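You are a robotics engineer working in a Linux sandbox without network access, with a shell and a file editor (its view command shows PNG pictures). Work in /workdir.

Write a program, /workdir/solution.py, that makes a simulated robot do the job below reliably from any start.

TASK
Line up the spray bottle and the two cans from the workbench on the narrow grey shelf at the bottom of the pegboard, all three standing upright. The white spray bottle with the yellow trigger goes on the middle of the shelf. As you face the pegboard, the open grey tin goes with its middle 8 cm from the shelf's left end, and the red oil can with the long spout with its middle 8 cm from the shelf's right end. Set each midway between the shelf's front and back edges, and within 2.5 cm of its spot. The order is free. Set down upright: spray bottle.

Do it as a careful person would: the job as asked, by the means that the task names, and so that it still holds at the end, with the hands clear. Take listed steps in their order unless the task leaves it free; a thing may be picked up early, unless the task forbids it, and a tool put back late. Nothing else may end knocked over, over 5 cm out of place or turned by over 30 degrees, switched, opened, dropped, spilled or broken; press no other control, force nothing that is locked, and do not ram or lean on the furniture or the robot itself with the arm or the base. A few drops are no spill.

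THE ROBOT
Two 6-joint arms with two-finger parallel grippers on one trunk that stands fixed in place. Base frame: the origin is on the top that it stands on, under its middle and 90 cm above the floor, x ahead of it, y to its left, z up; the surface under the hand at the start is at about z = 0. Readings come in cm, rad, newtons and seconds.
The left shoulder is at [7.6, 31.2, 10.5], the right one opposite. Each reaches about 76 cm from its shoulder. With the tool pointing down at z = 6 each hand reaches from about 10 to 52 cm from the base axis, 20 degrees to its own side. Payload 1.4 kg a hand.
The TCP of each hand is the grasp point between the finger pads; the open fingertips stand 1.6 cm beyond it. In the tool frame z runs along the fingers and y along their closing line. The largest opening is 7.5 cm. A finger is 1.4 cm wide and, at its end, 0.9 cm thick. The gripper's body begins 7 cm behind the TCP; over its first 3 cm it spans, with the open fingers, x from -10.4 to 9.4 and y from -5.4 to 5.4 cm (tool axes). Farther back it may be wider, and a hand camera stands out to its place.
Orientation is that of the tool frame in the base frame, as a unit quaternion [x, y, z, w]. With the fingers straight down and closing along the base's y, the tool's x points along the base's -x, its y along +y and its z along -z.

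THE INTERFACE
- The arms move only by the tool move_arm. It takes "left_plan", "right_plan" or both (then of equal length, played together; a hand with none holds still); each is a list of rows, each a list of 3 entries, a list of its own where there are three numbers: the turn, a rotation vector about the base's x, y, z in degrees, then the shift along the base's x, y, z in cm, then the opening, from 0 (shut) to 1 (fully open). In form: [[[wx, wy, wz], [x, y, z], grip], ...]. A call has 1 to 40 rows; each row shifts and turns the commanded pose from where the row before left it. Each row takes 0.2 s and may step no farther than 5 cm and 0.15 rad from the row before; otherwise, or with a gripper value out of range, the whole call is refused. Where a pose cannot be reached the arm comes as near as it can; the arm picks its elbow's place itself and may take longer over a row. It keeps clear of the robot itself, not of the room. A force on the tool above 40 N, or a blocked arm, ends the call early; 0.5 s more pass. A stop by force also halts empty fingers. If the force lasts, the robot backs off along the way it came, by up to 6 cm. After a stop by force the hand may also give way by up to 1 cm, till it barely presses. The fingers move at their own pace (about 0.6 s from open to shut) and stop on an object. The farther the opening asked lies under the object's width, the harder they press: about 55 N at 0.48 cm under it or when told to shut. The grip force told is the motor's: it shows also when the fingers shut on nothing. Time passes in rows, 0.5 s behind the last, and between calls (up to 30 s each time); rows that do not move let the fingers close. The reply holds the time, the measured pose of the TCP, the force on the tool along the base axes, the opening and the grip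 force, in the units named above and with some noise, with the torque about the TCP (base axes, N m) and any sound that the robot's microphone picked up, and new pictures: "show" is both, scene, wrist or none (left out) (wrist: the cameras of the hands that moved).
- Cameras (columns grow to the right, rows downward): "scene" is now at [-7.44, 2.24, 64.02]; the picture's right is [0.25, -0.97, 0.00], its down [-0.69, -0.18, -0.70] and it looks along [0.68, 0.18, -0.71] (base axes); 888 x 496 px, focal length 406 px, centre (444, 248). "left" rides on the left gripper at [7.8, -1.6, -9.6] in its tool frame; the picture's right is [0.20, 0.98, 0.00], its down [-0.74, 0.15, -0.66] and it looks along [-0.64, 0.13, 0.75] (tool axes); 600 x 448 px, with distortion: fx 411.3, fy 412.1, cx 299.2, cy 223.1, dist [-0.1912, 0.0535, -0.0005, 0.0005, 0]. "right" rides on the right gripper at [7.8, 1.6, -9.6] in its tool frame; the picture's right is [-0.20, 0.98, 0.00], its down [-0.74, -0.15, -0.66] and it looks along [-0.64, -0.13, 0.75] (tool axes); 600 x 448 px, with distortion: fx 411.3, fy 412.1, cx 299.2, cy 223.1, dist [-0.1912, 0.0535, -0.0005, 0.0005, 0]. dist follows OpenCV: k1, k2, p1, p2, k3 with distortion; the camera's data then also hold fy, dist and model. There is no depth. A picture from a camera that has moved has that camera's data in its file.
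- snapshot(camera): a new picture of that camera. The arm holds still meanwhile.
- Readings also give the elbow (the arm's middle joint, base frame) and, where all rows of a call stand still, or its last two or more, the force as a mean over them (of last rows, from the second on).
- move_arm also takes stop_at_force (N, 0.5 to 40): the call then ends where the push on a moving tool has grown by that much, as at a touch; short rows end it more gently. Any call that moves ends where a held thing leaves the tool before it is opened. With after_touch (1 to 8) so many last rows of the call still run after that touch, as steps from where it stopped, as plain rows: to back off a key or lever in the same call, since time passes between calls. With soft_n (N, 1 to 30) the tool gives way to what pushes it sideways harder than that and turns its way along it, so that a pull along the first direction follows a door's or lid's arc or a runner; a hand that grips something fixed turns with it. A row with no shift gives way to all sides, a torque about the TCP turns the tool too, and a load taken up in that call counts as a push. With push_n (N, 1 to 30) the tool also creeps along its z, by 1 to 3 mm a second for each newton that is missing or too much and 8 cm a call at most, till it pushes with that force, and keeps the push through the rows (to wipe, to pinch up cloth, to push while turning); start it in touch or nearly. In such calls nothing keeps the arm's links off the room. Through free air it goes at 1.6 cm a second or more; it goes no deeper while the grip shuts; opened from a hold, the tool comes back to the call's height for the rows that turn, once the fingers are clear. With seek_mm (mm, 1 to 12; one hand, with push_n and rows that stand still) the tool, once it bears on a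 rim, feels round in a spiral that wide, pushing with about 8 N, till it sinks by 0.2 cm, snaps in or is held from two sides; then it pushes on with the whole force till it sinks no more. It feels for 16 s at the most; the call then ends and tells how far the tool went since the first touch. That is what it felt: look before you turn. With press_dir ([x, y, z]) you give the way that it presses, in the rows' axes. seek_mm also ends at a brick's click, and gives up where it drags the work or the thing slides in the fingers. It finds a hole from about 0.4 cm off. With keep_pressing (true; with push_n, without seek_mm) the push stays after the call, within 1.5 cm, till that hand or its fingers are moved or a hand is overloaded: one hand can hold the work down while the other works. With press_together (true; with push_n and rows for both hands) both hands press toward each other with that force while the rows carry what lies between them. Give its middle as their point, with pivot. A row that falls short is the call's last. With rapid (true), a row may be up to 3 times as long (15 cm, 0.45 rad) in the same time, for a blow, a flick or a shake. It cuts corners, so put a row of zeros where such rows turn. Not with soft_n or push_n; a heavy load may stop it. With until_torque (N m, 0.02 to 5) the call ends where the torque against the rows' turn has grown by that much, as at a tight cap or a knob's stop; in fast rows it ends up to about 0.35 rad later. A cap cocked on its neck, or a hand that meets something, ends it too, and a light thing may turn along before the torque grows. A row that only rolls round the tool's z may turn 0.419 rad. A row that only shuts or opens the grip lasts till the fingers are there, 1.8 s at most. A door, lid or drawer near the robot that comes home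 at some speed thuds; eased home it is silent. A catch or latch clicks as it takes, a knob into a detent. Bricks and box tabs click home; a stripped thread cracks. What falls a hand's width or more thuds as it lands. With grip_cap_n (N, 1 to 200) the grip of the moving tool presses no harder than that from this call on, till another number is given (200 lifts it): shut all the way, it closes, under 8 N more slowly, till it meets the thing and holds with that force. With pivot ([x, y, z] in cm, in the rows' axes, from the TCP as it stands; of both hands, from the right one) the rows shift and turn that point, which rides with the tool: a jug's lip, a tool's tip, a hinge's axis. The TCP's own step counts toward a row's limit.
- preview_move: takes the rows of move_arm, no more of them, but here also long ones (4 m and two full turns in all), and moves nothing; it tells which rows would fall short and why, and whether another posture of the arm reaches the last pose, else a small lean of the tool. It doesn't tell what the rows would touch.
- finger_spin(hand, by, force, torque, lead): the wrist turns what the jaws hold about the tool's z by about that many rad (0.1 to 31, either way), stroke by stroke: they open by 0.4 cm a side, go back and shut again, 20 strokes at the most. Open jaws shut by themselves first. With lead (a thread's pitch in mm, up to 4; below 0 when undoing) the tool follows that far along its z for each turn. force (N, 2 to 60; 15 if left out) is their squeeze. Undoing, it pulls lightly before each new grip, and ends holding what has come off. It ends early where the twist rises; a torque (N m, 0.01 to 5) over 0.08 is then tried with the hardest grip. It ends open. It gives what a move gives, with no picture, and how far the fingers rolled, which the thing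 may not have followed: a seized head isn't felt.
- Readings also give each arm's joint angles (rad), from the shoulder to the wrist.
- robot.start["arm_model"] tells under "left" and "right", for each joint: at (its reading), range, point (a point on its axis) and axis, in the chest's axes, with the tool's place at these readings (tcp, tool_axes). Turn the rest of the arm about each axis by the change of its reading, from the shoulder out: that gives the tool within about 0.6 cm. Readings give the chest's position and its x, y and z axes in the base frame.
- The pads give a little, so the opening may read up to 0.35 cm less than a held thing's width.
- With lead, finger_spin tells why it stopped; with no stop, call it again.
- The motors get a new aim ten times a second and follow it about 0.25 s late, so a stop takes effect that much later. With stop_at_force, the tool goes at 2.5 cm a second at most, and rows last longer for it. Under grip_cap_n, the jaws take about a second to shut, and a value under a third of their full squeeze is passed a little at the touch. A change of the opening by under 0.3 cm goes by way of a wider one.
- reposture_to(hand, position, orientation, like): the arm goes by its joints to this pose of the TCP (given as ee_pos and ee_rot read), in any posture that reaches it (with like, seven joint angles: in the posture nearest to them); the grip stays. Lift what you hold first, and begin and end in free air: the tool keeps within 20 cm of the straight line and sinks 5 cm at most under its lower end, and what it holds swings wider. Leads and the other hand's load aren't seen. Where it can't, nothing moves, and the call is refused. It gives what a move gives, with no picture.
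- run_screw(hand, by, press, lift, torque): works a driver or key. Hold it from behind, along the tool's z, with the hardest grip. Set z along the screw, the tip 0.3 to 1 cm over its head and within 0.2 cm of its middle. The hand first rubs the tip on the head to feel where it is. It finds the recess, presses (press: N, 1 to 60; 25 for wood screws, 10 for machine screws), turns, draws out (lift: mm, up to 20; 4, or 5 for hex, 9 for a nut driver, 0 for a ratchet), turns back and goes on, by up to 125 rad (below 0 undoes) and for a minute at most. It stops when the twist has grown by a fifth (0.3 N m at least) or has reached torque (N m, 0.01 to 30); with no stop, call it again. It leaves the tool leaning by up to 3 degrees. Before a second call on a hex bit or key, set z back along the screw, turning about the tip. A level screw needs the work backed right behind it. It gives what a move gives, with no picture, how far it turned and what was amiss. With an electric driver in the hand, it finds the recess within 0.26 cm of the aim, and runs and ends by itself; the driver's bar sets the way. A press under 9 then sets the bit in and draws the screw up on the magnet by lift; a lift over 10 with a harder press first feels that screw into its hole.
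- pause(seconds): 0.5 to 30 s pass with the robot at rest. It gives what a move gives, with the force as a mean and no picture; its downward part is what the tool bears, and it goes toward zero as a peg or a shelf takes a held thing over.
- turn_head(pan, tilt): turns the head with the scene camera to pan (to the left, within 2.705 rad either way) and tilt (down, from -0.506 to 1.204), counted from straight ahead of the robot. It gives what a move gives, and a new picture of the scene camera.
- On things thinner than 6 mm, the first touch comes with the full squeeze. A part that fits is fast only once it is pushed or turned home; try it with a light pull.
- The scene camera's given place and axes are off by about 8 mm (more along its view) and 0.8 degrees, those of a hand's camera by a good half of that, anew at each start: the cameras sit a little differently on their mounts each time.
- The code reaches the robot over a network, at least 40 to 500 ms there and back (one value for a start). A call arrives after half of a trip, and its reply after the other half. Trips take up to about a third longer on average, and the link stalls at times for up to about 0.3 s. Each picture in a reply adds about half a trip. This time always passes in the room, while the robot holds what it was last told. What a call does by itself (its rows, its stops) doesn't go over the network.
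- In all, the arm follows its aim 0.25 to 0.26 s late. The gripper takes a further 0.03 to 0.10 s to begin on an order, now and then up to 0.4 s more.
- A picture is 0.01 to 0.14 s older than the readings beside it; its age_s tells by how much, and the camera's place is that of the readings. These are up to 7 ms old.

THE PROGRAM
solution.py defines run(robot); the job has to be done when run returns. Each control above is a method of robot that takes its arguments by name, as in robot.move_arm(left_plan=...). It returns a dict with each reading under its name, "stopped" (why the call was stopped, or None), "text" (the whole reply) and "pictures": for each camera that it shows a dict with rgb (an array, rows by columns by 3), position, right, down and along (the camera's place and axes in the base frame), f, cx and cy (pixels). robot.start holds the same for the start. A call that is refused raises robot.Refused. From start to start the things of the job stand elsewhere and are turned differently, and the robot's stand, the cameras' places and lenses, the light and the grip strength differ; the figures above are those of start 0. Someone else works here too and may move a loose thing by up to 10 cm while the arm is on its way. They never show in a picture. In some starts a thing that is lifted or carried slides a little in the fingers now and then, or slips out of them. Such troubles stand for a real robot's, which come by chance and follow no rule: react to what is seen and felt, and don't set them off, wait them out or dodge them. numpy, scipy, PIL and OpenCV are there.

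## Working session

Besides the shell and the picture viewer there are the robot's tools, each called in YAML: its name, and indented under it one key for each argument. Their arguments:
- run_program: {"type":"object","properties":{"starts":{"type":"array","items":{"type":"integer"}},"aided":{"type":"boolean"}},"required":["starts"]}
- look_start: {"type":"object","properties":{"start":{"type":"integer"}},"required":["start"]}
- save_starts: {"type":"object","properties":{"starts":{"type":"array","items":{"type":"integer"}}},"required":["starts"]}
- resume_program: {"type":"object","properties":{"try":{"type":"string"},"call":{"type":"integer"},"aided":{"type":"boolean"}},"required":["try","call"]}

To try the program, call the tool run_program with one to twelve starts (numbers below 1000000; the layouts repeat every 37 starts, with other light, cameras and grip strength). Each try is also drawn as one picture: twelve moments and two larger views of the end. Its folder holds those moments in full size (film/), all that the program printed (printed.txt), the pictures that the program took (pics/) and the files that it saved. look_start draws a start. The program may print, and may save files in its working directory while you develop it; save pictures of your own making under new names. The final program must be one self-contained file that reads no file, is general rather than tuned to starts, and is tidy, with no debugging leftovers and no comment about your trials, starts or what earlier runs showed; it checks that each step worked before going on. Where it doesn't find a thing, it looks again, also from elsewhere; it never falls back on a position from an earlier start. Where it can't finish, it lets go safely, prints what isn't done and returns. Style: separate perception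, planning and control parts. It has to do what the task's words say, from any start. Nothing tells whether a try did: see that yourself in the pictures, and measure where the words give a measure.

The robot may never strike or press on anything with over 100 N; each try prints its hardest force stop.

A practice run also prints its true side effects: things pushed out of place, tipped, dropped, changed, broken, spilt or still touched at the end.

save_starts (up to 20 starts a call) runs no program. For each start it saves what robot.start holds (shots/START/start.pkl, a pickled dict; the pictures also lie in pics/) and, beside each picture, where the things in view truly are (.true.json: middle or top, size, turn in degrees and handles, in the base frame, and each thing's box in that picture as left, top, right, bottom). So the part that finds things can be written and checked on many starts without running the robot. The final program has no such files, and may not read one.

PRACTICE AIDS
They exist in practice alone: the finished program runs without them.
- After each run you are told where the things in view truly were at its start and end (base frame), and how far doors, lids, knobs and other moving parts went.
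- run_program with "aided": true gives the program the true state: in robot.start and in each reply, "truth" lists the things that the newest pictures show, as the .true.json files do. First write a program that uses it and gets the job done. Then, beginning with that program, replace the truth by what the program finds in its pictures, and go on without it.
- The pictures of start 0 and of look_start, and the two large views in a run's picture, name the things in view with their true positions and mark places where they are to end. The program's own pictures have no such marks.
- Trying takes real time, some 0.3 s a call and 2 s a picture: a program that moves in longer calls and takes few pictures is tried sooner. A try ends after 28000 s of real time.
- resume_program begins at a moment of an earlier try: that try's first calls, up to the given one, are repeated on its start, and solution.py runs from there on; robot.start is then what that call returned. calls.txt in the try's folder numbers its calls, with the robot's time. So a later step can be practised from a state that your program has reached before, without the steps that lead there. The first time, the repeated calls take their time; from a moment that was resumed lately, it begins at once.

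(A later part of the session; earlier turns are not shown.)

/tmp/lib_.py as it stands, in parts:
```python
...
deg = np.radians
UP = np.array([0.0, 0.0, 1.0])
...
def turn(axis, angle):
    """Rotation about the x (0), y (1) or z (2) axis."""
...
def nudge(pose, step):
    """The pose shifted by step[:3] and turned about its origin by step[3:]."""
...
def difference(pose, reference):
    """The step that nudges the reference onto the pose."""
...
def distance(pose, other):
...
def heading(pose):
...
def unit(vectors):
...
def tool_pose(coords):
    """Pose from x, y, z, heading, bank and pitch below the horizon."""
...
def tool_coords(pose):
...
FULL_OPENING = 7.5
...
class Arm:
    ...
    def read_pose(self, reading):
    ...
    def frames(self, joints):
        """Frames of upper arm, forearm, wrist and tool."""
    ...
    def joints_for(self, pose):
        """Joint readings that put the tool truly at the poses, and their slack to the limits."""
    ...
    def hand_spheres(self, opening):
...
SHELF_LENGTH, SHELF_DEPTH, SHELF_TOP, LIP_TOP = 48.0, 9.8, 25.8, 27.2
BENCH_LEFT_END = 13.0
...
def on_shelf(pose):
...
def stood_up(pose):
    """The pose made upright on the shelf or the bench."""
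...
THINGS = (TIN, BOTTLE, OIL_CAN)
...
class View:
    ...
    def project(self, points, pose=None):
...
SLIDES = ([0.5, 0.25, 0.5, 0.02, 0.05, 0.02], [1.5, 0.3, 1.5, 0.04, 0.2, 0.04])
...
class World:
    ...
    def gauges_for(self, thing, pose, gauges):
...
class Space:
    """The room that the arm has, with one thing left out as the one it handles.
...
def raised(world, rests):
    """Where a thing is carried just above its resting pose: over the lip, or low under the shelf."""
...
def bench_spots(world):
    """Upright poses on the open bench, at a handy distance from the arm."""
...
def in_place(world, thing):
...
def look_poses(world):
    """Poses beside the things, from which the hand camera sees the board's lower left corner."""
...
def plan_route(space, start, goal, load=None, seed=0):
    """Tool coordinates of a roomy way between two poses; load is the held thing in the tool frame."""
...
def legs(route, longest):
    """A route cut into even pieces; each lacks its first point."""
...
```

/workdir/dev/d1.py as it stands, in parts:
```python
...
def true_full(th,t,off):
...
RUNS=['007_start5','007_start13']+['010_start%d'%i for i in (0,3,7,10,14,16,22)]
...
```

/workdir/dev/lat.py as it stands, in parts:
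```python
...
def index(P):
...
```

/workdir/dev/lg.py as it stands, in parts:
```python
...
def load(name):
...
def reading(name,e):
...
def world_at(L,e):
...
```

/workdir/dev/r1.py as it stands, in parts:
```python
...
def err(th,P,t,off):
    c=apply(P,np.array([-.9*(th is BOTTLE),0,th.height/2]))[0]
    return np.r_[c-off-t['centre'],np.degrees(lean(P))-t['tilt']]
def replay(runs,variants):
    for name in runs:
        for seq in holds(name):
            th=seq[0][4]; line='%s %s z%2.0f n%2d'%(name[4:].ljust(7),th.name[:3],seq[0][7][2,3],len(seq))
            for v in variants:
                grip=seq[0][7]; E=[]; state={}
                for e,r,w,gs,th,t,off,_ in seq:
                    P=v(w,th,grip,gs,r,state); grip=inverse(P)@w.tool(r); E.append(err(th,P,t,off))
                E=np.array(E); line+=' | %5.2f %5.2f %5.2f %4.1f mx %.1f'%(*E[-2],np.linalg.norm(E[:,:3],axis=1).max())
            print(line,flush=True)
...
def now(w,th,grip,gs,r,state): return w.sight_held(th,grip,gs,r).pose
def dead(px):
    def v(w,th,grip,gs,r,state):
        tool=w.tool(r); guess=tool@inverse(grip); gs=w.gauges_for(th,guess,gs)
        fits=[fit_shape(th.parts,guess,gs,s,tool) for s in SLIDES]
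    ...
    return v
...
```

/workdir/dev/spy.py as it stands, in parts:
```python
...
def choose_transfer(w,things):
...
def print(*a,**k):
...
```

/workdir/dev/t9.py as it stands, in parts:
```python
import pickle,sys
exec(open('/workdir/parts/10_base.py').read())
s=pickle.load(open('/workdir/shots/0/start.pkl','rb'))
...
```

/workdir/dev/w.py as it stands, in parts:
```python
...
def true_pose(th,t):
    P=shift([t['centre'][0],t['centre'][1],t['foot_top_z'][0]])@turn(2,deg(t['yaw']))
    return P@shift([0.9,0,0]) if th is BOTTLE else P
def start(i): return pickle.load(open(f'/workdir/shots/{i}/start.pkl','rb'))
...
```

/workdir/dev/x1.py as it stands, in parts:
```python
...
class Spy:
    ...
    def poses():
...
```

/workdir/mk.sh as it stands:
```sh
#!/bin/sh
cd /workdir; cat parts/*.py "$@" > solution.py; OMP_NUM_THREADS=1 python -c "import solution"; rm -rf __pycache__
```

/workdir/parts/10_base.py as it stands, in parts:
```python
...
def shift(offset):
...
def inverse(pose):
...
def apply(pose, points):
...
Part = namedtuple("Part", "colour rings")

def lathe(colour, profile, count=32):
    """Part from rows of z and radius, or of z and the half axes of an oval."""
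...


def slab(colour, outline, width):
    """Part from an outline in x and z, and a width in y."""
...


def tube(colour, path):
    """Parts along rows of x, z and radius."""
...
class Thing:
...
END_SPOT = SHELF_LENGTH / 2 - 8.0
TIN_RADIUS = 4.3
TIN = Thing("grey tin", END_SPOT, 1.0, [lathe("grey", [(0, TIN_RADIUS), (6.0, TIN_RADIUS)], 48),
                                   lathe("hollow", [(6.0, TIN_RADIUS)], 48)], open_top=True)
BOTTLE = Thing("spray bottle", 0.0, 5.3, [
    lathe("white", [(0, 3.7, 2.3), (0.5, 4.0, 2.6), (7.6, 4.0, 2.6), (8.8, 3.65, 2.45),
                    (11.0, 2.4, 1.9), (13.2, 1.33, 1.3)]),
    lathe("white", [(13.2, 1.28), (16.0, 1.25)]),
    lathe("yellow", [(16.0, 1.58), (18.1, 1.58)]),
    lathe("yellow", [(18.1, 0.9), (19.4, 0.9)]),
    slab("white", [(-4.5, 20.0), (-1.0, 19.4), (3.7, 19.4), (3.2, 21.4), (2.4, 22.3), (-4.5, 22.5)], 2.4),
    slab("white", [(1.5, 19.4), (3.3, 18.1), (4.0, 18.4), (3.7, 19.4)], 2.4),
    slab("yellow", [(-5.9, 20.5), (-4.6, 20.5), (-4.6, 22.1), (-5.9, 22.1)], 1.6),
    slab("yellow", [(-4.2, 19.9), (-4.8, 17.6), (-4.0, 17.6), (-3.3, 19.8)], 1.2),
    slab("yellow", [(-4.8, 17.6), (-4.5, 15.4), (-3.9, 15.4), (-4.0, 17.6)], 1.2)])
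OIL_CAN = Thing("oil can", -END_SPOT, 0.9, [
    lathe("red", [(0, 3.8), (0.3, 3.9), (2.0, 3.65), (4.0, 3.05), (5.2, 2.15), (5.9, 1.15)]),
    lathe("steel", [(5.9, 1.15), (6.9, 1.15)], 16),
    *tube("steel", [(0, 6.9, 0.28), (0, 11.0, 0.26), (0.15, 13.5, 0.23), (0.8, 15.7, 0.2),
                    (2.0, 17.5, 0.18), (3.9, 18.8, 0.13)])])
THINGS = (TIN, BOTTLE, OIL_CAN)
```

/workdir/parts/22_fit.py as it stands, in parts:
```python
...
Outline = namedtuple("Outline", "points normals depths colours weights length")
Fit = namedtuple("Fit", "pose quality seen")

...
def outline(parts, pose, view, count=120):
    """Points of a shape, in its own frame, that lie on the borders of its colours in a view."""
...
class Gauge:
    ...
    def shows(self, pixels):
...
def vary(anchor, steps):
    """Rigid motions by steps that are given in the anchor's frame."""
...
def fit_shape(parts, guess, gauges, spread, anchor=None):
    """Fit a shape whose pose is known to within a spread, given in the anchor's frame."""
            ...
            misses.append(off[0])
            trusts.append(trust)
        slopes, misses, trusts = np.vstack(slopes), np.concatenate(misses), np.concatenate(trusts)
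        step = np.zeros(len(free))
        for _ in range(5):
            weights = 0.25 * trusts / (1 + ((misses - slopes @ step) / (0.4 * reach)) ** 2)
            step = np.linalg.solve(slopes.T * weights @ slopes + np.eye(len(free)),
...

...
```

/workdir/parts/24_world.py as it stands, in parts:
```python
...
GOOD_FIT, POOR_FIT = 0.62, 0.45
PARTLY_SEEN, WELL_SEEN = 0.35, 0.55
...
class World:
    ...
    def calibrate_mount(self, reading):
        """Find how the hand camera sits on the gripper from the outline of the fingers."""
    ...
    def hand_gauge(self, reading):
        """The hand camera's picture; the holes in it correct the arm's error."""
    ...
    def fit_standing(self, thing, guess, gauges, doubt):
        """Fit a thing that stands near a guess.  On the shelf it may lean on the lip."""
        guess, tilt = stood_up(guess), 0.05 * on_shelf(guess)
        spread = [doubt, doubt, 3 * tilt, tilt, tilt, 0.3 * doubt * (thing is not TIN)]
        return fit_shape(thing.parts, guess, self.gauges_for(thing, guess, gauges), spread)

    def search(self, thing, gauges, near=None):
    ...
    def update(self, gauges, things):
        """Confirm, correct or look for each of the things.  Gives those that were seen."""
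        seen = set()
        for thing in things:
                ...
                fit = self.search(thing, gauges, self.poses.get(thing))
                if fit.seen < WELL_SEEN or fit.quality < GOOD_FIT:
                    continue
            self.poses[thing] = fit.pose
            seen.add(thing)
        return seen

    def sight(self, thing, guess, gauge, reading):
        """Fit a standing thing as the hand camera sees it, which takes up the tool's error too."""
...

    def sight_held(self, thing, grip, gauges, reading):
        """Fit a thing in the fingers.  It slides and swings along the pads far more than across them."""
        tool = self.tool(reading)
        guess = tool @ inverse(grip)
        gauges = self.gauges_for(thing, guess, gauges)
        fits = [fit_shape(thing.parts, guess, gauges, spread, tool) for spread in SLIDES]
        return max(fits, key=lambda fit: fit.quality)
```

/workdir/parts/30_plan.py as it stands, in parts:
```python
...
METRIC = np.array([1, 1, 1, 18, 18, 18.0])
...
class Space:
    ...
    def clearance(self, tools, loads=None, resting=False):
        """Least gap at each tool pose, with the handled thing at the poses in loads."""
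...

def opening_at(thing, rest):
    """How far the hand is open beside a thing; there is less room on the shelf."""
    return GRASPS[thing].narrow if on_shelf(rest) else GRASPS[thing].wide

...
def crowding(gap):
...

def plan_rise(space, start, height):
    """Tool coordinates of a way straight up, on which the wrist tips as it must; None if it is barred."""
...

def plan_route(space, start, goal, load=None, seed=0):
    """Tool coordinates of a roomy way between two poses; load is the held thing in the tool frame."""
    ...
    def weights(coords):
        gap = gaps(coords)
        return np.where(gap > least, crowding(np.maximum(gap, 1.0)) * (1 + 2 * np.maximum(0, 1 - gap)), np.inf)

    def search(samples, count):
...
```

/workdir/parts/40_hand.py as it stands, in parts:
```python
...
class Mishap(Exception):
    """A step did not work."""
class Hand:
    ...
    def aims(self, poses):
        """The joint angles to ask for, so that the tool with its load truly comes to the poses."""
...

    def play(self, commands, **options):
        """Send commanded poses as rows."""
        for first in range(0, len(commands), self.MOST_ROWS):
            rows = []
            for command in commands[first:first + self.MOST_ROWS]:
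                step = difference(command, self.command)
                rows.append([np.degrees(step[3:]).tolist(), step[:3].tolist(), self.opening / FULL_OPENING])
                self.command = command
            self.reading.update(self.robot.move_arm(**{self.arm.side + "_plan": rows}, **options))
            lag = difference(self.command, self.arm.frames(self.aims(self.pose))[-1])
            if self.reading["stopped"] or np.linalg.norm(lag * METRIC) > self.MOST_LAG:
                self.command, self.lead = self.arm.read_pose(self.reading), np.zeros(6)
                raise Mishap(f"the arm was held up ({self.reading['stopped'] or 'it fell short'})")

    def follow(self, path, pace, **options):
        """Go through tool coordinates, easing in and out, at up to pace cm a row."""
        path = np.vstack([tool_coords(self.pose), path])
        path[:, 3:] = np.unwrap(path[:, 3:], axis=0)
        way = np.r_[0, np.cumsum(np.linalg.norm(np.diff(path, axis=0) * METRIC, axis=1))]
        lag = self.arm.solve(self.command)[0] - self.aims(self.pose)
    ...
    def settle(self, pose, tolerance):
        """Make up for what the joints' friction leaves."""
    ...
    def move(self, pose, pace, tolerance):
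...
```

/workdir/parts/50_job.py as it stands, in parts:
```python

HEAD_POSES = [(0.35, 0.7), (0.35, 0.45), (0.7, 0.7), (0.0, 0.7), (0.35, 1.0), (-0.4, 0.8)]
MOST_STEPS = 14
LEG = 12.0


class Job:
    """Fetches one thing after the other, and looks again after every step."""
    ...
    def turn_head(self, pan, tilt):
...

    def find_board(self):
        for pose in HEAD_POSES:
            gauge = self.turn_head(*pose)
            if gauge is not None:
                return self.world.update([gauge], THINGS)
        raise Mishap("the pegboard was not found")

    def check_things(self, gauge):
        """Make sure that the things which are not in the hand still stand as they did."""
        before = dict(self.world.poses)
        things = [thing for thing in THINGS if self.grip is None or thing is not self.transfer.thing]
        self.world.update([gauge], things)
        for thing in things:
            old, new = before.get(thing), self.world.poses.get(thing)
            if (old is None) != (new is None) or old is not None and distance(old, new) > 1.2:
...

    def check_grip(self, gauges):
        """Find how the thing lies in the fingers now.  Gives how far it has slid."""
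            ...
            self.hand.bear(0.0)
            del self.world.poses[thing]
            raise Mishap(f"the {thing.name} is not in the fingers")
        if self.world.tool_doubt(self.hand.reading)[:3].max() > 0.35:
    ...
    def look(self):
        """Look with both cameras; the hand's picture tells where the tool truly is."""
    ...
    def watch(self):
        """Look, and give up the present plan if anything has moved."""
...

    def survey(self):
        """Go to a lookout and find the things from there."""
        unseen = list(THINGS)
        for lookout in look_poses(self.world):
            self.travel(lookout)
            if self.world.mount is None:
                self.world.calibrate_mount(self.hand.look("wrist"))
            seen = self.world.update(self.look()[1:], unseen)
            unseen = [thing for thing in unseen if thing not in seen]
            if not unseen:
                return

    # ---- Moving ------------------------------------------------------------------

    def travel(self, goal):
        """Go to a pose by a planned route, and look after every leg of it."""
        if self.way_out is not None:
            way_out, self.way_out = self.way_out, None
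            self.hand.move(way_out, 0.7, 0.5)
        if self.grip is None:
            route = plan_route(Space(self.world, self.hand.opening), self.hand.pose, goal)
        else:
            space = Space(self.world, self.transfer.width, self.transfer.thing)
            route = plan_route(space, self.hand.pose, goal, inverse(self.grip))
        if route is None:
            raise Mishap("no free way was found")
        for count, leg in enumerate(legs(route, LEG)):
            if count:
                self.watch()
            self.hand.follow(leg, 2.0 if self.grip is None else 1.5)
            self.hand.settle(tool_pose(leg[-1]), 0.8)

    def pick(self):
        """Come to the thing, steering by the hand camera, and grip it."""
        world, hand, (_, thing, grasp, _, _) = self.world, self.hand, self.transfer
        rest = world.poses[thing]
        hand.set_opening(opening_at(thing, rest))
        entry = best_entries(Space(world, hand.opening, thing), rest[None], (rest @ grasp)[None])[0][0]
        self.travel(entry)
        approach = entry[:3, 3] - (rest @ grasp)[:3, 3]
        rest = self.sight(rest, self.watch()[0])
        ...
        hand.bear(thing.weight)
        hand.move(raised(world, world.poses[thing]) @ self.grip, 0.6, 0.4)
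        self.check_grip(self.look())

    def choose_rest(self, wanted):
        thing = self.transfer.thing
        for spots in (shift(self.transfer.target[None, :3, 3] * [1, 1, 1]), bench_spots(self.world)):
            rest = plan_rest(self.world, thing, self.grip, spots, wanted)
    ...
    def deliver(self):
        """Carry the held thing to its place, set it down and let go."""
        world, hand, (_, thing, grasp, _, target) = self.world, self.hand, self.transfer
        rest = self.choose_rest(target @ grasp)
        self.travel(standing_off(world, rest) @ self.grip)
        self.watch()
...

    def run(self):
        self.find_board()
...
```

```bash
cd /workdir && cat > dev/ed.py <<'E'
def sub(f,a,b,n=1):
    f='/workdir/parts/'+f if '/' not in f else f
    s=open(f).read(); assert s.count(a)>=1,(f,a); assert n==0 or s.count(a)==1,(f,'many',a); open(f,'w').write(s.replace(a,b))
def between(f,a,b,new):
    f='/workdir/parts/'+f if '/' not in f else f
    s=open(f).read(); i=s.index(a); j=s.index(b,i) if b else len(s); open(f,'w').write(s[:i]+new+s[j:])
E
cd dev; python - <<'E'
from ed import *
f='10_base.py'
between(f,'def lathe','def slab','''def loft(colour, profile, count=32):
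    """Part from rows of z, the half axes of an oval, and how much it bulges toward a rectangle."""
    angles = np.linspace(0, 2 * np.pi, count, endpoint=False)
    return Part(colour, np.array([
        np.c_[np.c_[a * np.cos(angles), b * np.sin(angles)] * (1 + bulge * np.sin(2 * angles[:, None]) ** 2),
              np.full(count, z)] for z, a, b, bulge in profile]))


def lathe(colour, profile, count=32):
    """Part from rows of z and radius."""
    return loft(colour, [(z, radius, radius, 0) for z, radius in profile], count)


''')
between(f,'TIN_RADIUS = 4.3','THINGS = (TIN','''TIN = Thing("grey tin", END_SPOT, 1.0, [
    lathe("grey", [(0, 4.28), (6.05, 4.25)], 48),
    lathe("hollow", [(6.05, 4.25)], 48)], open_top=True)
BOTTLE = Thing("spray bottle", 0.0, 5.3, [
    loft("white", [(0, 3.8, 2.25, 0.08), (0.5, 4.0, 2.62, 0.08), (7.6, 4.0, 2.62, 0.08), (8.8, 3.8, 2.35, 0.08),
                   (11.0, 2.4, 1.9, 0.04), (13.4, 1.47, 1.47, 0)]),
    lathe("white", [(13.4, 1.35), (15.95, 1.35)]),
    lathe("yellow", [(15.95, 1.6), (18.0, 1.6)]),
    lathe("yellow", [(18.0, 1.05), (19.2, 1.05)]),
    slab("white", [(-4.35, 20.35), (-0.9, 19.2), (3.65, 19.2), (3.0, 21.4), (2.3, 21.85), (-4.35, 22.3)], 2.3),
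    slab("white", [(1.45, 19.2), (3.25, 18.1), (4.0, 18.3), (3.65, 19.2)], 2.3),
    slab("yellow", [(-5.65, 20.55), (-4.4, 20.55), (-4.4, 22.0), (-5.65, 22.0)], 1.47),
    slab("yellow", [(-4.05, 19.9), (-4.55, 17.6), (-3.95, 17.6), (-3.45, 19.8)], 1.25),
    slab("yellow", [(-4.55, 17.6), (-4.3, 15.5), (-3.85, 15.5), (-3.95, 17.6)], 1.25)])
OIL_CAN = Thing("oil can", -END_SPOT, 0.9, [
    lathe("red", [(0, 3.83), (0.3, 3.88), (1.2, 3.8), (2.2, 3.62), (3.2, 3.3), (4.0, 3.0), (4.7, 2.5),
                  (5.3, 1.98), (6.05, 0.92)]),
    lathe("steel", [(6.05, 1.18), (6.8, 1.18)], 16),
    *tube("steel", [(0, 6.8, 0.27), (0, 11.0, 0.27), (0.15, 13.5, 0.23), (0.85, 15.7, 0.2),
                    (2.1, 17.5, 0.18), (3.9, 18.7, 0.13)])])
''')
for g in ('w.py','d1.py','r1.py','spy.py'):
    s=open(g).read().replace('shift([0.9,0,0])','shift([0.8,0,0])').replace('.9*(th is BOTTLE)','.8*(th is BOTTLE)'); open(g,'w').write(s)
E
grep -n "TIN_RADIUS\|TIN.height" ../parts/*.py
python - <<'E'
import re
s=open('r1.py').read()
s=s.replace("            th=seq[0][4];","            if len(seq)<3: continue\n            th=seq[0][4];")
s=s[:s.index("def dead")]+'''def dead(px,C):
    def v(w,th,grip,gs,r,state):
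        lib_.TRUST=C
        tool=w.tool(r); guess=tool@inverse(grip); gs=w.gauges_for(th,guess,gs)
        fits=[fit_shape(th.parts,guess,gs,s,tool) for s in SLIDES]
        f=fits[1] if fits[1].quality*fits[1].seen>1.15*fits[0].quality*fits[0].seen else fits[0]
        view=gs[0].view; o=outline(th.parts,guess,view); a=view.project(apply(guess,o.points)); b=view.project(apply(f.pose,o.points))
        d=np.abs(((a-b)*o.normals).sum(-1))[gs[0].shows(a)]
        return f.pose if len(d) and d.mean()>px else guess
    return v
if __name__=='__main__': replay(RUNS[int(sys.argv[1])::2],[dead(2,1000),dead(2,8),dead(2,3)])
'''
open('r1.py','w').write(s)
from ed import *
sub('22_fit.py','''            trusts.append(trust)
''','''            trusts.append(trust * min(0.25, TRUST / (trust.sum() + 1e-6)))
''')
sub('22_fit.py','weights = 0.25 * trusts /','weights = trusts /')
sub('22_fit.py','Fit = namedtuple','TRUST = 1000\nFit = namedtuple')
E
export OMP_NUM_THREADS=1; (python r1.py 0 > /tmp/a.txt 2>&1 &); python r1.py 1 > /tmp/b.txt 2>&1; sleep 45; cat /tmp/a.txt /tmp/b.txt | sort -k2,3
```

```text
../parts/30_plan.py:52:        place = apply(turn(2, course), np.array([(behind - ahead) / 2, 4.0 * side, TIN.height - depth]))[0]
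start0  gre z 5 n 9 | -0.00  0.01  0.06 -0.0 mx 0.3 |  0.01 -0.01  0.03 -0.1 mx 0.3 |  0.05 -0.04 -0.01  0.3 mx 0.3
start5  gre z 5 n 9 |  0.18  0.10  0.09  1.2 mx 0.4 |  0.20  0.10  0.12  1.5 mx 0.4 |  0.18  0.09  0.15  2.0 mx 0.4
start7  gre z 5 n10 | -0.14 -0.08  0.04  1.1 mx 0.5 | -0.12 -0.05 -0.08 -1.6 mx 0.5 |  0.03 -0.03 -0.15 -3.2 mx 0.5
start5  oil z 9 n10 | -0.17 -0.11 -0.11 -0.3 mx 0.5 | -0.18 -0.11 -0.11 -0.3 mx 0.5 | -0.18 -0.12 -0.11 -0.2 mx 0.5
start7  oil z 9 n 8 |  0.34 -0.06 -0.10 -1.6 mx 0.5 |  0.26 -0.06 -0.13 -1.2 mx 0.4 |  0.27 -0.10 -0.12 -1.3 mx 0.4
start0  oil z10 n16 | -0.09 -0.31 -0.09  2.4 mx 0.4 |  0.00 -0.24 -0.06  1.5 mx 0.3 |  0.01 -0.22 -0.06  1.4 mx 0.3
start3  oil z10 n 9 | -0.27 -0.08 -0.04  2.9 mx 0.3 | -0.27 -0.07 -0.04  2.9 mx 0.3 | -0.14 -0.02 -0.03  2.3 mx 0.2
start5  spr z14 n10 | -3.27 -0.07  1.59  5.4 mx 3.6 |  0.03  0.04  0.09 -0.5 mx 0.9 |  0.03  0.05  0.09 -0.4 mx 0.9
start0  spr z21 n14 |  0.05 -0.16  0.03  0.7 mx 0.2 |  0.07 -0.15  0.04  0.9 mx 0.2 |  0.11 -0.12  0.06  1.3 mx 0.3
start7  spr z21 n 9 | -0.01 -0.05 -0.05 -0.3 mx 0.3 |  0.02 -0.04 -0.03 -0.1 mx 0.3 |  0.04 -0.02 -0.02  0.1 mx 0.3
start10 gre z 5 n 9 |  0.13 -0.13  0.06 -2.8 mx 0.3 |  0.13 -0.12  0.01 -3.5 mx 0.3 |  0.07 -0.12 -0.05 -3.4 mx 0.4
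start13 gre z 5 n10 |  0.09  0.17 -0.03  0.3 mx 0.6 |  0.10  0.17 -0.10 -0.7 mx 0.6 |  0.08  0.17 -0.03  0.4 mx 0.6
start16 gre z 5 n 9 |  0.23  0.11  0.10 -0.5 mx 0.5 |  0.25  0.10  0.11 -0.6 mx 0.5 |  0.27  0.10  0.11 -0.5 mx 0.5
start14 oil z 9 n 8 | -0.27 -0.49 -0.15  3.8 mx 0.6 |  0.09 -0.38 -0.12  1.7 mx 0.4 |  0.22 -0.38 -0.10  1.4 mx 0.5
start16 oil z 9 n 9 | -0.05 -0.24 -0.07  0.4 mx 0.3 |  1.73  0.64  0.19  5.3 mx 2.0 |  1.71  0.64  0.21  5.0 mx 2.0
start10 oil z10 n 9 | -0.04 -0.09 -0.06  1.5 mx 0.2 | -0.06 -0.11 -0.04  2.2 mx 0.2 | -0.07 -0.13 -0.04  2.4 mx 0.2
start13 oil z12 n 9 | -0.24 -0.06 -0.09  3.6 mx 0.6 | -0.21 -0.03 -0.08  3.3 mx 0.5 | -0.18 -0.00 -0.08  2.7 mx 0.4
start10 spr z14 n 9 |  0.08 -0.17  0.01 -0.3 mx 0.3 |  0.09 -0.18  0.03 -0.4 mx 0.3 |  0.08 -0.19  0.03 -0.3 mx 0.3
start13 spr z14 n10 |  0.07  0.09 -0.03  0.2 mx 0.4 |  0.08  0.10  0.01  0.1 mx 0.4 |  0.08  0.10 -0.00  0.2 mx 0.3
start14 spr z21 n 9 |  0.09  0.03  0.04  0.9 mx 0.3 |  0.10  0.03  0.05  0.9 mx 0.3 |  0.12  0.03  0.05  1.0 mx 0.2
start16 spr z21 n 8 |  0.01  0.00 -0.06 -0.0 mx 0.2 |  0.01  0.01 -0.05  0.0 mx 0.2 |  0.02  0.02 -0.05  0.1 mx 0.2
```

```bash
cd /workdir/dev; python - <<'E'
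from ed import *
sub('22_fit.py','TRUST = 1000\n','')
sub('22_fit.py','''            trusts.append(trust * min(0.25, TRUST / (trust.sum() + 1e-6)))
''','''            # Errors of the model are shared by many points, so a view's weight is limited.
            trusts.append(trust * min(0.25, 8.0 / (trust.sum() + 1e-6)))
''')
between('24_world.py','    def sight_held',None,'''    def sight_held(self, thing, grip, gauges, reading):
        """Fit a thing in the fingers; the grip counts as unchanged unless the hand's picture shows more."""
        tool = self.tool(reading)
        guess = tool @ inverse(grip)
        gauges = self.gauges_for(thing, guess, gauges)
        near, far = (fit_shape(thing.parts, guess, gauges, spread, tool) for spread in SLIDES)
        fit = far if min(far.quality / 1.15, far.quality * far.seen / max(near.seen, 1e-6)) > near.quality else near
        view, shape = gauges[0].view, outline(thing.parts, guess, gauges[0].view)
        before, after = view.project(apply(np.stack([guess, fit.pose]), shape.points))
        moved = np.abs(((after - before) * shape.normals).sum(-1))[gauges[0].shows(before)]
        return fit if moved.sum() >= 2.0 * len(moved) else fit._replace(pose=guess)
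''')
s=open('r1.py').read()
s=s[:s.index("def dead")]+'''def slid(w,th,grip,gs,r,state):
    # pretend that the thing slid: start from a wrong grip
    rng=state.setdefault('rng',np.random.default_rng(1)); tool=w.tool(r); g=inverse(state.get('good',grip))
    state['good']=inverse(w.sight_held(th,inverse(g),gs,r).pose)@tool
    P=tool@inverse(state['good']); P=shift([0,0,rng.uniform(.5,2)])@vary(tool,np.array([0,0,0,0,rng.normal()*.1,0]))@P
    return w.sight_held(th,inverse(P)@tool,gs,r).pose
if __name__=='__main__': replay(RUNS[int(sys.argv[1])::2],[now,slid])
'''
open('r1.py','w').write(s)
E
export OMP_NUM_THREADS=1; (python r1.py 0 > /tmp/a.txt 2>&1 &); python r1.py 1 > /tmp/b.txt 2>&1; sleep 45; cat /tmp/a.txt /tmp/b.txt | sort -k2,3
```

```text
start0  gre z 5 n 9 |  0.01 -0.01  0.03 -0.1 mx 0.3 |  0.06 -0.01  0.02 -0.0 mx 0.3
start5  gre z 5 n 9 |  0.20  0.10  0.12  1.5 mx 0.4 |  0.27  0.10  0.10  0.9 mx 1.2
start7  gre z 5 n10 | -0.12 -0.05 -0.08 -1.6 mx 0.5 | -0.02 -0.05  0.09  0.9 mx 0.5
start5  oil z 9 n10 | -0.18 -0.11 -0.11 -0.3 mx 0.5 | -0.20 -0.11 -0.09  0.5 mx 0.6
start7  oil z 9 n 8 |  0.26 -0.06 -0.13 -1.2 mx 0.4 |  0.33 -0.06 -0.07 -1.5 mx 0.8
start0  oil z10 n16 |  0.00 -0.24 -0.06  1.5 mx 0.3 |  0.11 -0.18 -0.04  1.2 mx 0.5
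start3  oil z10 n 9 | -0.31 -0.10 -0.04  2.8 mx 0.4 | -0.28 -0.09 -0.06  1.5 mx 0.4
start5  spr z14 n10 |  0.03  0.04  0.09 -0.5 mx 0.9 |  0.05  0.05  0.11 -0.4 mx 3.3
start0  spr z21 n14 |  0.07 -0.15  0.04  0.9 mx 0.2 |  0.84  0.08  0.32  6.9 mx 0.9
start7  spr z21 n 9 |  0.02 -0.04 -0.03 -0.1 mx 0.3 |  0.02 -0.03  0.07 -0.7 mx 0.4
start10 gre z 5 n 9 |  0.13 -0.12  0.01 -3.5 mx 0.3 |  0.15 -0.12  0.06 -2.8 mx 0.3
start13 gre z 5 n10 |  0.10  0.17 -0.10 -0.7 mx 0.6 |  0.20  0.16  0.05  0.9 mx 0.7
start16 gre z 5 n 9 |  0.25  0.10  0.11 -0.6 mx 0.5 |  0.26  0.13  0.08 -0.7 mx 0.4
start14 oil z 9 n 8 |  0.09 -0.38 -0.12  1.7 mx 0.4 | -0.07 -0.32 -0.07  2.8 mx 0.6
start16 oil z 9 n 9 | -0.03 -0.23 -0.07  0.2 mx 0.2 |  0.27 -0.05  0.01 -1.7 mx 0.4
start10 oil z10 n 9 | -0.06 -0.11 -0.04  2.2 mx 0.2 |  0.08 -0.02 -0.06  0.2 mx 0.5
start13 oil z12 n 9 | -0.21 -0.03 -0.08  3.3 mx 0.5 | -0.24 -0.03 -0.09  2.6 mx 0.7
start10 spr z14 n 9 |  0.09 -0.18  0.03 -0.4 mx 0.3 |  0.17 -0.16  0.20 -1.1 mx 2.9
start13 spr z14 n10 |  0.08  0.10  0.01  0.1 mx 0.4 |  0.11  0.12  0.08  0.1 mx 0.4
start22 spr z14 n 9 |  0.04 -0.00 -0.03  0.1 mx 0.3 |  0.06  0.00  0.03 -0.1 mx 0.8
start14 spr z21 n 9 |  0.10  0.03  0.05  0.9 mx 0.3 |  0.12  0.00  0.06  0.7 mx 0.4
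start16 spr z21 n 8 |  0.01  0.01 -0.05  0.0 mx 0.2 |  0.10  0.03  0.02  0.3 mx 0.4
```

```bash
cd /workdir/dev; python - <<'E'
from ed import *
f='24_world.py'
sub(f,'''        guess, tilt = stood_up(guess), 0.05 * on_shelf(guess)
''','''        guess, tilt = stood_up(guess), 0.05 * on_shelf(guess)
        if tilt:
            guess = shift((-SHELF_DEPTH / 2 - (inverse(self.board) @ guess)[0, 3]) * self.board[:3, 0]) @ guess
''')
sub(f,'''    def sight(self, thing, guess''','''    def let_fall(self, thing):
        """Until it is seen again, a thing that left the fingers is taken to stand right below."""
        pose = self.poses[thing]
        over_shelf = (inverse(self.board) @ pose)[0, 3] > -SHELF_DEPTH
        self.poses[thing] = stood_up(pose if over_shelf else shift(-pose[2, 3] * UP) @ pose)

    def sight(self, thing, guess''')
f='30_plan.py'
between(f,'def plan_rise','def plan_route','''def plan_rise(space, start, floor):
    """Tool coordinates of a way straight up till the hand is above a floor; None if it is barred."""
    across, hand = unit(np.cross(start[:3, 3] - space.arm.foot, UP)), space.arm.hand_spheres(space.opening)
    way = [start]
    while (apply(way[-1], hand[:, :3])[:, 2] - hand[:, 3]).min() < floor + 2:
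        # The wrist tips no more than its limit asks for.
        steps = np.array([nudge(way[-1], np.r_[1.5 * UP, tip * across]) for tip in deg(np.arange(15))])
        way.append(steps[np.argmax(np.minimum(space.arm.joints_for(steps)[1], 0.1))])
    gaps = space.clearance(np.array(way))
    return tool_coords(np.array(way)) if gaps.min() > min(1.0, gaps[0] - 0.5) else None


''')
sub(f,'''

def opening_at''','''
    def exposure(self, loads):
        """How far the handled thing is carried near the bench's end, beyond it, or over other things."""
        middles = apply(loads, self.handled.height / 2 * UP)[:, 0]
        total = np.clip(apply(self.to_board, middles)[:, 1] - (BENCH_LEFT_END - 8), 0, 8)
        for _, frame in self.things:
            if not on_shelf(inverse(frame)):
                total += np.clip(10 - np.linalg.norm(apply(frame, middles)[:, :2], axis=1), 0, 5)
        return total


def opening_at''')
sub(f,'''        return np.where(gap > least, crowding(np.maximum(gap, 1.0)) * (1 + 2 * np.maximum(0, 1 - gap)), np.inf)
''','''        weight = crowding(np.maximum(gap, 1.0)) * (1 + 2 * np.maximum(0, 1 - gap))
        if load is not None:
            weight = weight + space.exposure(tool_pose(coords) @ load)
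        return np.where(gap > least, weight, np.inf)
''')
f='40_hand.py'
between(f,'    def play(','    def follow','''    def play(self, commands, **options):
        """Send commanded poses as rows."""
        for first in range(0, len(commands), self.MOST_ROWS):
            rows = []
            for command in commands[first:first + self.MOST_ROWS]:
                step = difference(command, self.command)
                rows.append([np.degrees(step[3:]).tolist(), step[:3].tolist(), self.opening / FULL_OPENING])
                self.command = command
            try:
                self.reading.update(self.robot.move_arm(**{self.arm.side + "_plan": rows}, **options))
            except self.robot.Refused as refusal:
                self.command = nudge(self.command, 0 * step)
                raise Mishap(f"a move was refused ({refusal})") from refusal
            lag = difference(self.command, self.arm.frames(self.aims(self.pose))[-1])
            if self.reading["stopped"] or np.linalg.norm(lag * METRIC) > self.MOST_LAG:
                self.command, self.lead = self.arm.read_pose(self.reading), np.zeros(6)
                raise Mishap(f"a move ended early ({self.reading['stopped'] or 'the arm fell short'})")

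''')
E
grep -n "commanded pose" ../runs/*/log.txt ../runs/*/calls.txt | cut -c1-200 | head -5; grep -rn "short" ../runs/00[3-6]*/log.txt 2>/dev/null | cut -c1-250 | head -5
```

```text
../runs/010_start14/log.txt:155:78 t191 deliver/travel rows 9  [27.5 54.8 14.3 45.4  0.3 28.7] w 0.01 lead [0. 0. 0. 0. 0. 0.] F [ 0.  0. -0.] stopped in row 9 (left hand): the held thing left the too
../runs/010_start14/log.txt:156:!! Looking again: the arm was held up (stopped in row 9 (left hand): the held thing left the tool; the commanded pose is now the measured one).
../runs/010_start14/log.txt:218:109 t263 pick rows 11  [35.9 38.5 25.5  1.3  2.7 -3.5] w 0.02 lead [0. 0. 0. 0. 0. 0.] F [-0. -1. -1.] stopped in row 11 (left hand): the held thing left the tool; the 
../runs/010_start14/log.txt:219:!! Looking again: the arm was held up (stopped in row 11 (left hand): the held thing left the tool; the commanded pose is now the measured one).
../runs/010_start7/log.txt:51:27 t53 deliver/travel rows 9  [31.5 24.9 30.1  1.6 -1.5 -4.2] w 0.01 lead [0. 0. 0. 0. 0. 0.] F [-0.  1.  1.] stopped in row 8 (left hand): the held thing left the tool; 
```

```bash
cd /workdir/dev; python - <<'E'
from ed import *
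f='40_hand.py'
between(f,'    def play(','            lag = difference(self.command, self.arm.frames','''    def play(self, commands, **options):
        """Send commanded poses as rows."""
        for first in range(0, len(commands), self.MOST_ROWS):
            batch = [self.command, *commands[first:first + self.MOST_ROWS]]
            rows = [[np.degrees(step[3:]).tolist(), step[:3].tolist(), self.opening / FULL_OPENING]
                    for step in map(difference, batch[1:], batch)]
            try:
                self.reading.update(self.robot.move_arm(**{self.arm.side + "_plan": rows}, **options))
            except self.robot.Refused as refusal:
                raise Mishap(f"a move was refused ({refusal})") from refusal
            self.command = batch[-1]
''')
E
cd ..; cp solution.py /tmp/sol_keep.py; cat > solution.py <<'E'
import numpy as np
def run(robot):
    def go(rows,**k):
        r=robot.move_arm(left_plan=rows,**k); print(r['left_ee_pos'],r['stopped'],'|',r['text'][:330].replace('\n',' ; ')); return r
    go([[[0,0,0],[0,0,3],1]]*8)
    go([[[0,0,0],[0,0,0],1]]*2)
    go([[[0,0,0],[0,0,-2],1]]*2)
E
```

```text
(no output)
```

run_program:
  starts: [0]
  aided: true

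```text
start 0: the program ran to its end; ended at 3 s after 3 calls; force stops 0; side effects: none; picture: runs/011_start0/film.png
truly, at the start (base frame, cm): degreaser spray bottle middle [33.8, 23.0, 11.2], turned 5.0 degrees; pegboard shelf top [47.7, 27.0, 25.8], turned -90.0 degrees; nut tin middle [46.8, 35.2, 3.0], turned 96.0 degrees; oil can middle [33.8, -3.0, 9.4], turned -1.0 degrees; clogged sanding disc middle [25.0, -24.5, 0.1], turned -60.0 degrees; bench scale middle [42.3, -40.0, 0.9], turned -90.0 degrees; bench scale tare button middle [33.7, -45.5, 1.9], slid to -0.0 (shut 0.0, open 0.2); degreaser spray bottle trigger middle [30.7, 22.7, 18.0], turned to -0.0 degrees (shut 0.0, open 20.0); ink pad lid middle [31.6, -58.9, 0.2], turned to 180.0 degrees (shut 0.0, open 180.0)
truly, at the end (base frame, cm): degreaser spray bottle middle [33.8, 23.0, 11.2], turned 5.0 degrees; pegboard shelf top [47.7, 27.0, 25.8], turned -90.0 degrees; nut tin middle [46.8, 35.2, 3.0], turned 96.0 degrees; oil can middle [33.8, -3.0, 9.4], turned -1.0 degrees; clogged sanding disc middle [25.0, -24.5, 0.1], turned -60.0 degrees; bench scale middle [42.3, -40.0, 0.9], turned -90.0 degrees; bench scale tare button middle [33.7, -45.5, 1.9], slid to -0.0 (shut 0.0, open 0.2); degreaser spray bottle trigger middle [30.7, 22.7, 18.0], turned to -0.0 degrees (shut 0.0, open 20.0); ink pad lid middle [31.6, -58.9, 0.2], turned to 180.0 degrees (shut 0.0, open 180.0)
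truly, parts that move: bench scale tare button slides from 0 (shut) to 2 (open) mm: -0 at the start, -0 to -0 on the way, -0 at the end; degreaser spray bottle trigger turns from 0 (shut) to 20 (open) degrees: -0 at the start, -0 to -0 on the way, -0 at the end; ink pad lid turns from 0 (shut) to 180 (open) degrees: 180 at the start, 180 to 180 on the way, 180 at the end
[23.86, 46.26, 17.95] None | t: 1.1 ; left_ee_pos: [23.86, 46.26, 17.95] ; left_ee_rot: [-0.003, 1.0, 0.0, 0.003] ; left_contact_force: [-1.8, -2.5, -1.7] ; left_ft_torque: [-0.01, -0.05, 0.05] ; left_grip_width: 7.52 ; left_grasp_force: 0.0 ; left_joint angles: [-0.634, 0.03, 0.0, 1.578, 1.531, 1.567, -0.627] ; left_elbow: [8.2, 31.63, 36.92] ; left hand out of reach, appro
[23.87, 46.27, 17.96] None | t: 2.2 ; left_ee_pos: [23.87, 46.27, 17.96] ; left_ee_rot: [-0.003, 1.0, 0.0, 0.004] ; left_contact_force: [-1.2, -2.1, -1.8] ; left_mean force: [-1.67, -2.16, -2.15] ; left_ft_torque: [0.04, -0.03, 0.02] ; left_grip_width: 7.52 ; left_grasp_force: 0.1 ; left_joint angles: [-0.634, 0.03, 0.0, 1.578, 1.531, 1.567, -0.627] ; left_elbow: [8.2, 31.63
[23.87, 46.16, 14.05] None | t: 3.3 ; left_ee_pos: [23.87, 46.16, 14.05] ; left_ee_rot: [-0.002, 1.0, -0.002, 0.001] ; left_contact_force: [1.9, 1.9, 1.2] ; left_ft_torque: [-0.01, -0.01, -0.01] ; left_grip_width: 7.52 ; left_grasp_force: 0.2 ; left_joint angles: [-0.63, 0.012, 0.0, 1.752, 1.377, 1.567, -0.628] ; left_elbow: [7.73, 31.45, 36.93] ; right_ee_pos: [30.91, -29.7
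```

```bash
cd /workdir; cat runs/011_start0/calls.txt | cut -c1-400; grep -rhi "reach\|short\|body" runs/0*/calls.txt runs/0*/printed.txt | sed 's/.*left hand/left hand/' | cut -c1-260 | sed 's/[0-9.]\+/N/g' | sort | uniq -c | sort -rn | head -8
cat > solution.py <<'E'
import numpy as np
def run(robot):
    def go(rows,**k):
        r=robot.move_arm(left_plan=rows,**k); print(r['left_ee_pos'],r['stopped'],'|',[l for l in r['text'].split('\n') if not l.startswith(('left_','right_','t:','chest','head'))],[k for k in r if not k.startswith(('left_','right_'))]); return r
    go([[[0,0,0],[0,0,3],1]]*8)
    go([[[0,0,0],[-2,-2,0],1]]*10)
    go([[[0,0,0],[1,1,0],1]]*2)
E
```

```text
1 1.1 s move_arm
2 2.2 s move_arm
3 3.3 s move_arm
      1 left hand would fall short: row N (row N: the arm would meet the robot's body; short by N cm and N rad; no clear posture reaches the last pose from here; it does with the tool turned by [N, N, N] rad about the base axes) 
      1 left hand would fall short: row N (row N: the arm would meet the robot's body; short by N cm and N rad; no clear posture reaches the last pose from here) 
      1 left hand would fall short: row N (row N: the arm would meet the robot's body; short by N cm and N rad; another posture of the arm reaches the last pose) 
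      1 left hand would fall short': "row N (row N: the arm would meet the robot's body; short by N cm and N rad; no clear posture reaches the last pose from here; it does with the tool turned by [-N, -N, -N] rad about the base axes)", 'truth': [{'nam
      1 left hand would fall short': "row N (row N: the arm can't take that pose from this posture; short by N cm and N rad; no clear posture reaches the last pose from here)", 'truth': [{'name': 'degreaser spray bottle', 'centre': [N, N, N], 'size': [N
      1 left hand out of reach, appro
```

run_program:
  starts: [0]
  aided: true

```text
start 0: the program ran to its end; ended at 3 s after 3 calls; force stops 0; side effects: none; picture: runs/012_start0/film.png
truly, at the start (base frame, cm): degreaser spray bottle middle [33.8, 23.0, 11.2], turned 5.0 degrees; pegboard shelf top [47.7, 27.0, 25.8], turned -90.0 degrees; nut tin middle [46.8, 35.2, 3.0], turned 96.0 degrees; oil can middle [33.8, -3.0, 9.4], turned -1.0 degrees; clogged sanding disc middle [25.0, -24.5, 0.1], turned -60.0 degrees; bench scale middle [42.3, -40.0, 0.9], turned -90.0 degrees; bench scale tare button middle [33.7, -45.5, 1.9], slid to -0.0 (shut 0.0, open 0.2); degreaser spray bottle trigger middle [30.7, 22.7, 18.0], turned to -0.0 degrees (shut 0.0, open 20.0); ink pad lid middle [31.6, -58.9, 0.2], turned to 180.0 degrees (shut 0.0, open 180.0)
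truly, at the end (base frame, cm): degreaser spray bottle middle [33.8, 23.0, 11.2], turned 5.0 degrees; pegboard shelf top [47.7, 27.0, 25.8], turned -90.0 degrees; nut tin middle [46.8, 35.2, 3.0], turned 96.0 degrees; oil can middle [33.8, -3.0, 9.4], turned -1.0 degrees; clogged sanding disc middle [25.0, -24.5, 0.1], turned -60.0 degrees; bench scale middle [42.3, -40.0, 0.9], turned -90.0 degrees; bench scale tare button middle [33.7, -45.5, 1.9], slid to -0.0 (shut 0.0, open 0.2); degreaser spray bottle trigger middle [30.7, 22.7, 18.0], turned to -0.0 degrees (shut 0.0, open 20.0); ink pad lid middle [31.6, -58.9, 0.2], turned to 180.0 degrees (shut 0.0, open 180.0)
truly, parts that move: bench scale tare button slides from 0 (shut) to 2 (open) mm: -0 at the start, -0 to -0 on the way, -0 at the end; degreaser spray bottle trigger turns from 0 (shut) to 20 (open) degrees: -0 at the start, -0 to -0 on the way, -0 at the end; ink pad lid turns from 0 (shut) to 180 (open) degrees: 180 at the start, 180 to 180 on the way, 180 at the end
[23.87, 46.22, 17.99] None | ['left hand out of reach, approached as far as the arm can: row 2 (row 2: joint 4 at its end (1 is at the shoulder); short by 0.6 cm and 0.0 rad)', "left joints allow a turn about the tool's z of: [1.047, -2.618]"] ['stopped', 'text', 't', 'left hand out of reach, approached as far as the arm can', "left joints allow a turn about the tool's z of", 'chest position', 'chest axes', 'head pan, tilt', 'truth', 'pictures']
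[21.24, 43.49, 17.87] None | ['left hand out of reach, approached as far as the arm can: row 2 (row 2: joint 4 at its end (1 is at the shoulder); short by 1.9 cm and 0.0 rad)', "left joints allow a turn about the tool's z of: [0.349, -1.92]"] ['stopped', 'text', 't', 'left hand out of reach, approached as far as the arm can', "left joints allow a turn about the tool's z of", 'chest position', 'chest axes', 'head pan, tilt', 'truth', 'pictures']
[23.15, 45.32, 17.86] None | ["left joints allow a turn about the tool's z of: [1.047, -2.618]"] ['stopped', 'text', 't', "left joints allow a turn about the tool's z of", 'chest position', 'chest axes', 'head pan, tilt', 'truth', 'pictures']
```

```bash
cd /workdir/dev; python - <<'E'
from ed import *
f='40_hand.py'
between(f,'            self.command = batch[-1]','    def follow','''            # After a call that ends early, the rows go on from where the arm has got to.
            early = self.reading["stopped"] or "out of reach" in self.reading["text"]
            self.command = self.arm.read_pose(self.reading) if early else batch[-1]
            lag = difference(batch[-1], self.arm.frames(self.aims(self.pose))[-1])
            if self.reading["stopped"] or np.linalg.norm(lag * METRIC) > self.MOST_LAG:
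                self.lead = np.zeros(6)
                raise Mishap(f"a move ended early ({self.reading['stopped'] or 'the arm fell short'})")

''')
f='50_job.py'
between(f,'HEAD_POSES','class Job','''HEAD_POSES = [(0.35, 0.7), (0.35, 0.45), (0.7, 0.7), (0.0, 0.7), (0.35, 1.0), (-0.4, 0.8)]
MOST_MISHAPS = 8
LEG = 12.0


''')
between(f,'    def find_board','    def check_grip','''    def find_board(self):
        if not any(self.turn_head(*pose) for pose in HEAD_POSES):
            raise Mishap("the pegboard was not found")

    def check_things(self, gauge):
        """Make sure that the things which are not in the hand still stand as they did."""
        before = {thing: pose for thing, pose in self.world.poses.items()
                  if self.grip is None or thing is not self.transfer.thing}
        self.world.update([gauge], before)
        for thing, pose in before.items():
            if thing not in self.world.poses or distance(pose, self.world.poses[thing]) > 1.2:
                raise Mishap(f"the {thing.name} is not where it was thought to be")

''')
sub(f,'''            del self.world.poses[thing]
''','''            self.world.let_fall(thing)
''')
between(f,'    def survey','    def pick','''    def survey(self):
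        """Go to a lookout and find the things from there; if need be, from other places too."""
        unseen = list(THINGS)
        for lookout in look_poses(self.world):
            self.travel(lookout, self.rise())
            if self.world.mount is None:
                self.world.calibrate_mount(self.hand.look("wrist"))
            unseen = self.world.update(self.look()[1:], unseen)
            if not unseen:
                return
        for pose in reversed(HEAD_POSES):
            unseen = self.world.update([self.turn_head(*pose)], unseen)

    # ---- Moving ------------------------------------------------------------------

    def back_out(self):
        if self.way_out is not None:
            way_out, self.way_out = self.way_out, None
            self.hand.move(way_out, 0.7, 0.5)

    def rise(self):
        """Take the empty hand above whatever may stand unseen.  Gives the height that it clears."""
        self.back_out()
        way = plan_rise(Space(self.world, self.hand.opening), self.hand.pose, BOTTLE.height)
        if way is None:
            return 0.0
        if len(way) > 1:
            self.hand.follow(way[1:], 1.2)
        return BOTTLE.height

    def travel(self, goal, floor=0.0):
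        """Go to a pose by a planned route, and look after every leg of it."""
        self.back_out()
        if self.grip is None:
            route = plan_route(Space(self.world, self.hand.opening, floor=floor), self.hand.pose, goal)
        else:
            space = Space(self.world, self.transfer.width, self.transfer.thing)
            route = plan_route(space, self.hand.pose, goal, inverse(self.grip))
        if route is None:
            raise Mishap("no free way was found")
        for count, leg in enumerate(legs(route, LEG)):
            if count:
                self.watch()
            self.hand.follow(leg, 2.0 if self.grip is None else 1.5)
            self.hand.settle(tool_pose(leg[-1]), 0.8)

''')
sub(f,'''        hand.move(raised(world, world.poses[thing]) @ self.grip, 0.6, 0.4)
        self.check_grip(self.look())
''','''        hand.move(raised(world, world.poses[thing]) @ self.grip, 0.6, 0.4)
''')
sub(f,'''        rest = self.choose_rest(target @ grasp)
''','''        self.check_grip(self.look())
        rest = self.choose_rest(target @ grasp)
''')
sub(f,'shift(self.transfer.target[None, :3, 3] * [1, 1, 1])','shift(self.transfer.target[None, :3, 3])')
between(f,'    def run(self)',None,'''    def advance(self):
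        """Do the next transfer, or the rest of the present one.  False if nothing is left to do."""
        if self.grip is None:
            self.survey()
            things = [thing for thing in THINGS if not in_place(self.world, thing)]
            if not things:
                return False
            self.transfer = choose_transfer(self.world, [thing for thing in things if thing in self.world.poses])
            if self.transfer is None:
                raise Mishap("what is left is out of sight or out of reach")
            self.pick()
        self.deliver()
        return True

    def wind_up(self):
        """Set down on the bench what the hand still holds, and take the hand clear."""
        if self.grip is not None:
            spots = bench_spots(self.world)
            nearest = spots[np.argmin(distance(spots, self.hand.pose))]
            self.transfer = self.transfer._replace(target=nearest @ turn(2, heading(self.transfer.target)))
            self.deliver()
        self.survey()

    def run(self):
        self.find_board()
        mishaps = 0
        for _ in range(MOST_STEPS):
            try:
                if not self.advance():
                    return
                mishaps = 0
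            except Mishap as mishap:
                print(f"Looking again: {mishap}.")
                mishaps += 1
                if mishaps == MOST_MISHAPS:
                    break
        self.wind_up()


def run(robot):
    job = Job(robot)
    try:
        job.run()
    except Mishap as mishap:
        print(f"Stopped: {mishap}.")
    for thing in THINGS:
        if not in_place(job.world, thing):
            print(f"Not done: the {thing.name} does not stand on its spot.")
''')
sub(f,'MOST_MISHAPS = 8','MOST_STEPS, MOST_MISHAPS = 20, 5')
f='24_world.py'
sub(f,'''Gives those that were seen."""
        seen = set()''','''Gives those that were not seen."""
        unseen = []''')
sub(f,'''                if fit.seen < WELL_SEEN or fit.quality < GOOD_FIT:
                    continue
            self.poses[thing] = fit.pose
            seen.add(thing)
        return seen''','''                if fit.seen < WELL_SEEN or fit.quality < GOOD_FIT:
                    unseen.append(thing)
                    continue
            self.poses[thing] = fit.pose
        return unseen''')
E
cd ..; ./mk.sh dev/spy.py; cd dev; export OMP_NUM_THREADS=1; cat > s7.py <<'E'
"""false-fit level of sight"""
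from d1 import *
rng=np.random.default_rng(0); R={}
for name in RUNS:
    L=load(name); sh=[e['truth']['pegboard shelf'] for e in L if 'pegboard shelf' in e['truth']][0]
    for e in L[1:]:
        if e['tag'] not in('pick','pick/watch/look') or e['grip'] is not None or 'left' not in e['reply']['pictures']: continue
        r=reading(name,e); w=world_at(L,e); g=w.hand_gauge(r); th=BY[e['thing']]
        off=np.r_[w.board[:2,3]-np.array(sh['top'][:2])-[5,0],0]; P=true_full(th,e['truth'][TN[th]],off)
        f=w.sight(th,shift(np.r_[rng.normal(size=2)*.3,0])@P,g,r); R.setdefault((th.name,1),[]).append((f.quality,f.seen,distance(f.pose,P)))
        a=rng.uniform(0,6.28); d=rng.uniform(2,8)*np.array([np.cos(a),np.sin(a),0]); f=w.sight(th,shift(d)@P,g,r)
        if distance(f.pose,P)>1: R.setdefault((th.name,0),[]).append((f.quality,f.seen,distance(f.pose,P)))
for k,v in sorted(R.items()):
    v=np.array(v); print(k,len(v),'q',np.percentile(v[:,0],[0,10,50,90,100]),'seen',np.percentile(v[:,1],[0,10,50,100]),'d',np.percentile(v[:,2],[50,90,100]))
E
time python s7.py
```

```text
('grey tin', 0) 27 q [0.   0.01 0.16 0.32 0.47] seen [0.   0.07 0.64 1.  ] d [5.96 7.55 7.95]
('grey tin', 1) 29 q [0.24 0.27 0.47 0.77 0.87] seen [0.39 0.41 0.65 0.75] d [0.27 0.49 0.57]
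('oil can', 0) 36 q [0.   0.04 0.19 0.41 0.68] seen [0.05 0.12 0.32 0.62] d [5.37 7.84 8.48]
('oil can', 1) 38 q [0.53 0.7  0.75 0.81 0.83] seen [0.2  0.28 0.4  0.52] d [0.25 0.36 0.5 ]
('spray bottle', 0) 36 q [0.01 0.03 0.08 0.23 0.56] seen [0.04 0.17 0.31 0.56] d [5.46 7.42 7.98]
('spray bottle', 1) 37 q [0.39 0.48 0.61 0.73 0.77] seen [0.28 0.32 0.4  0.54] d [0.19 0.41 0.76]
real	0m34.474s
user	0m33.698s
sys	0m1.356s
```

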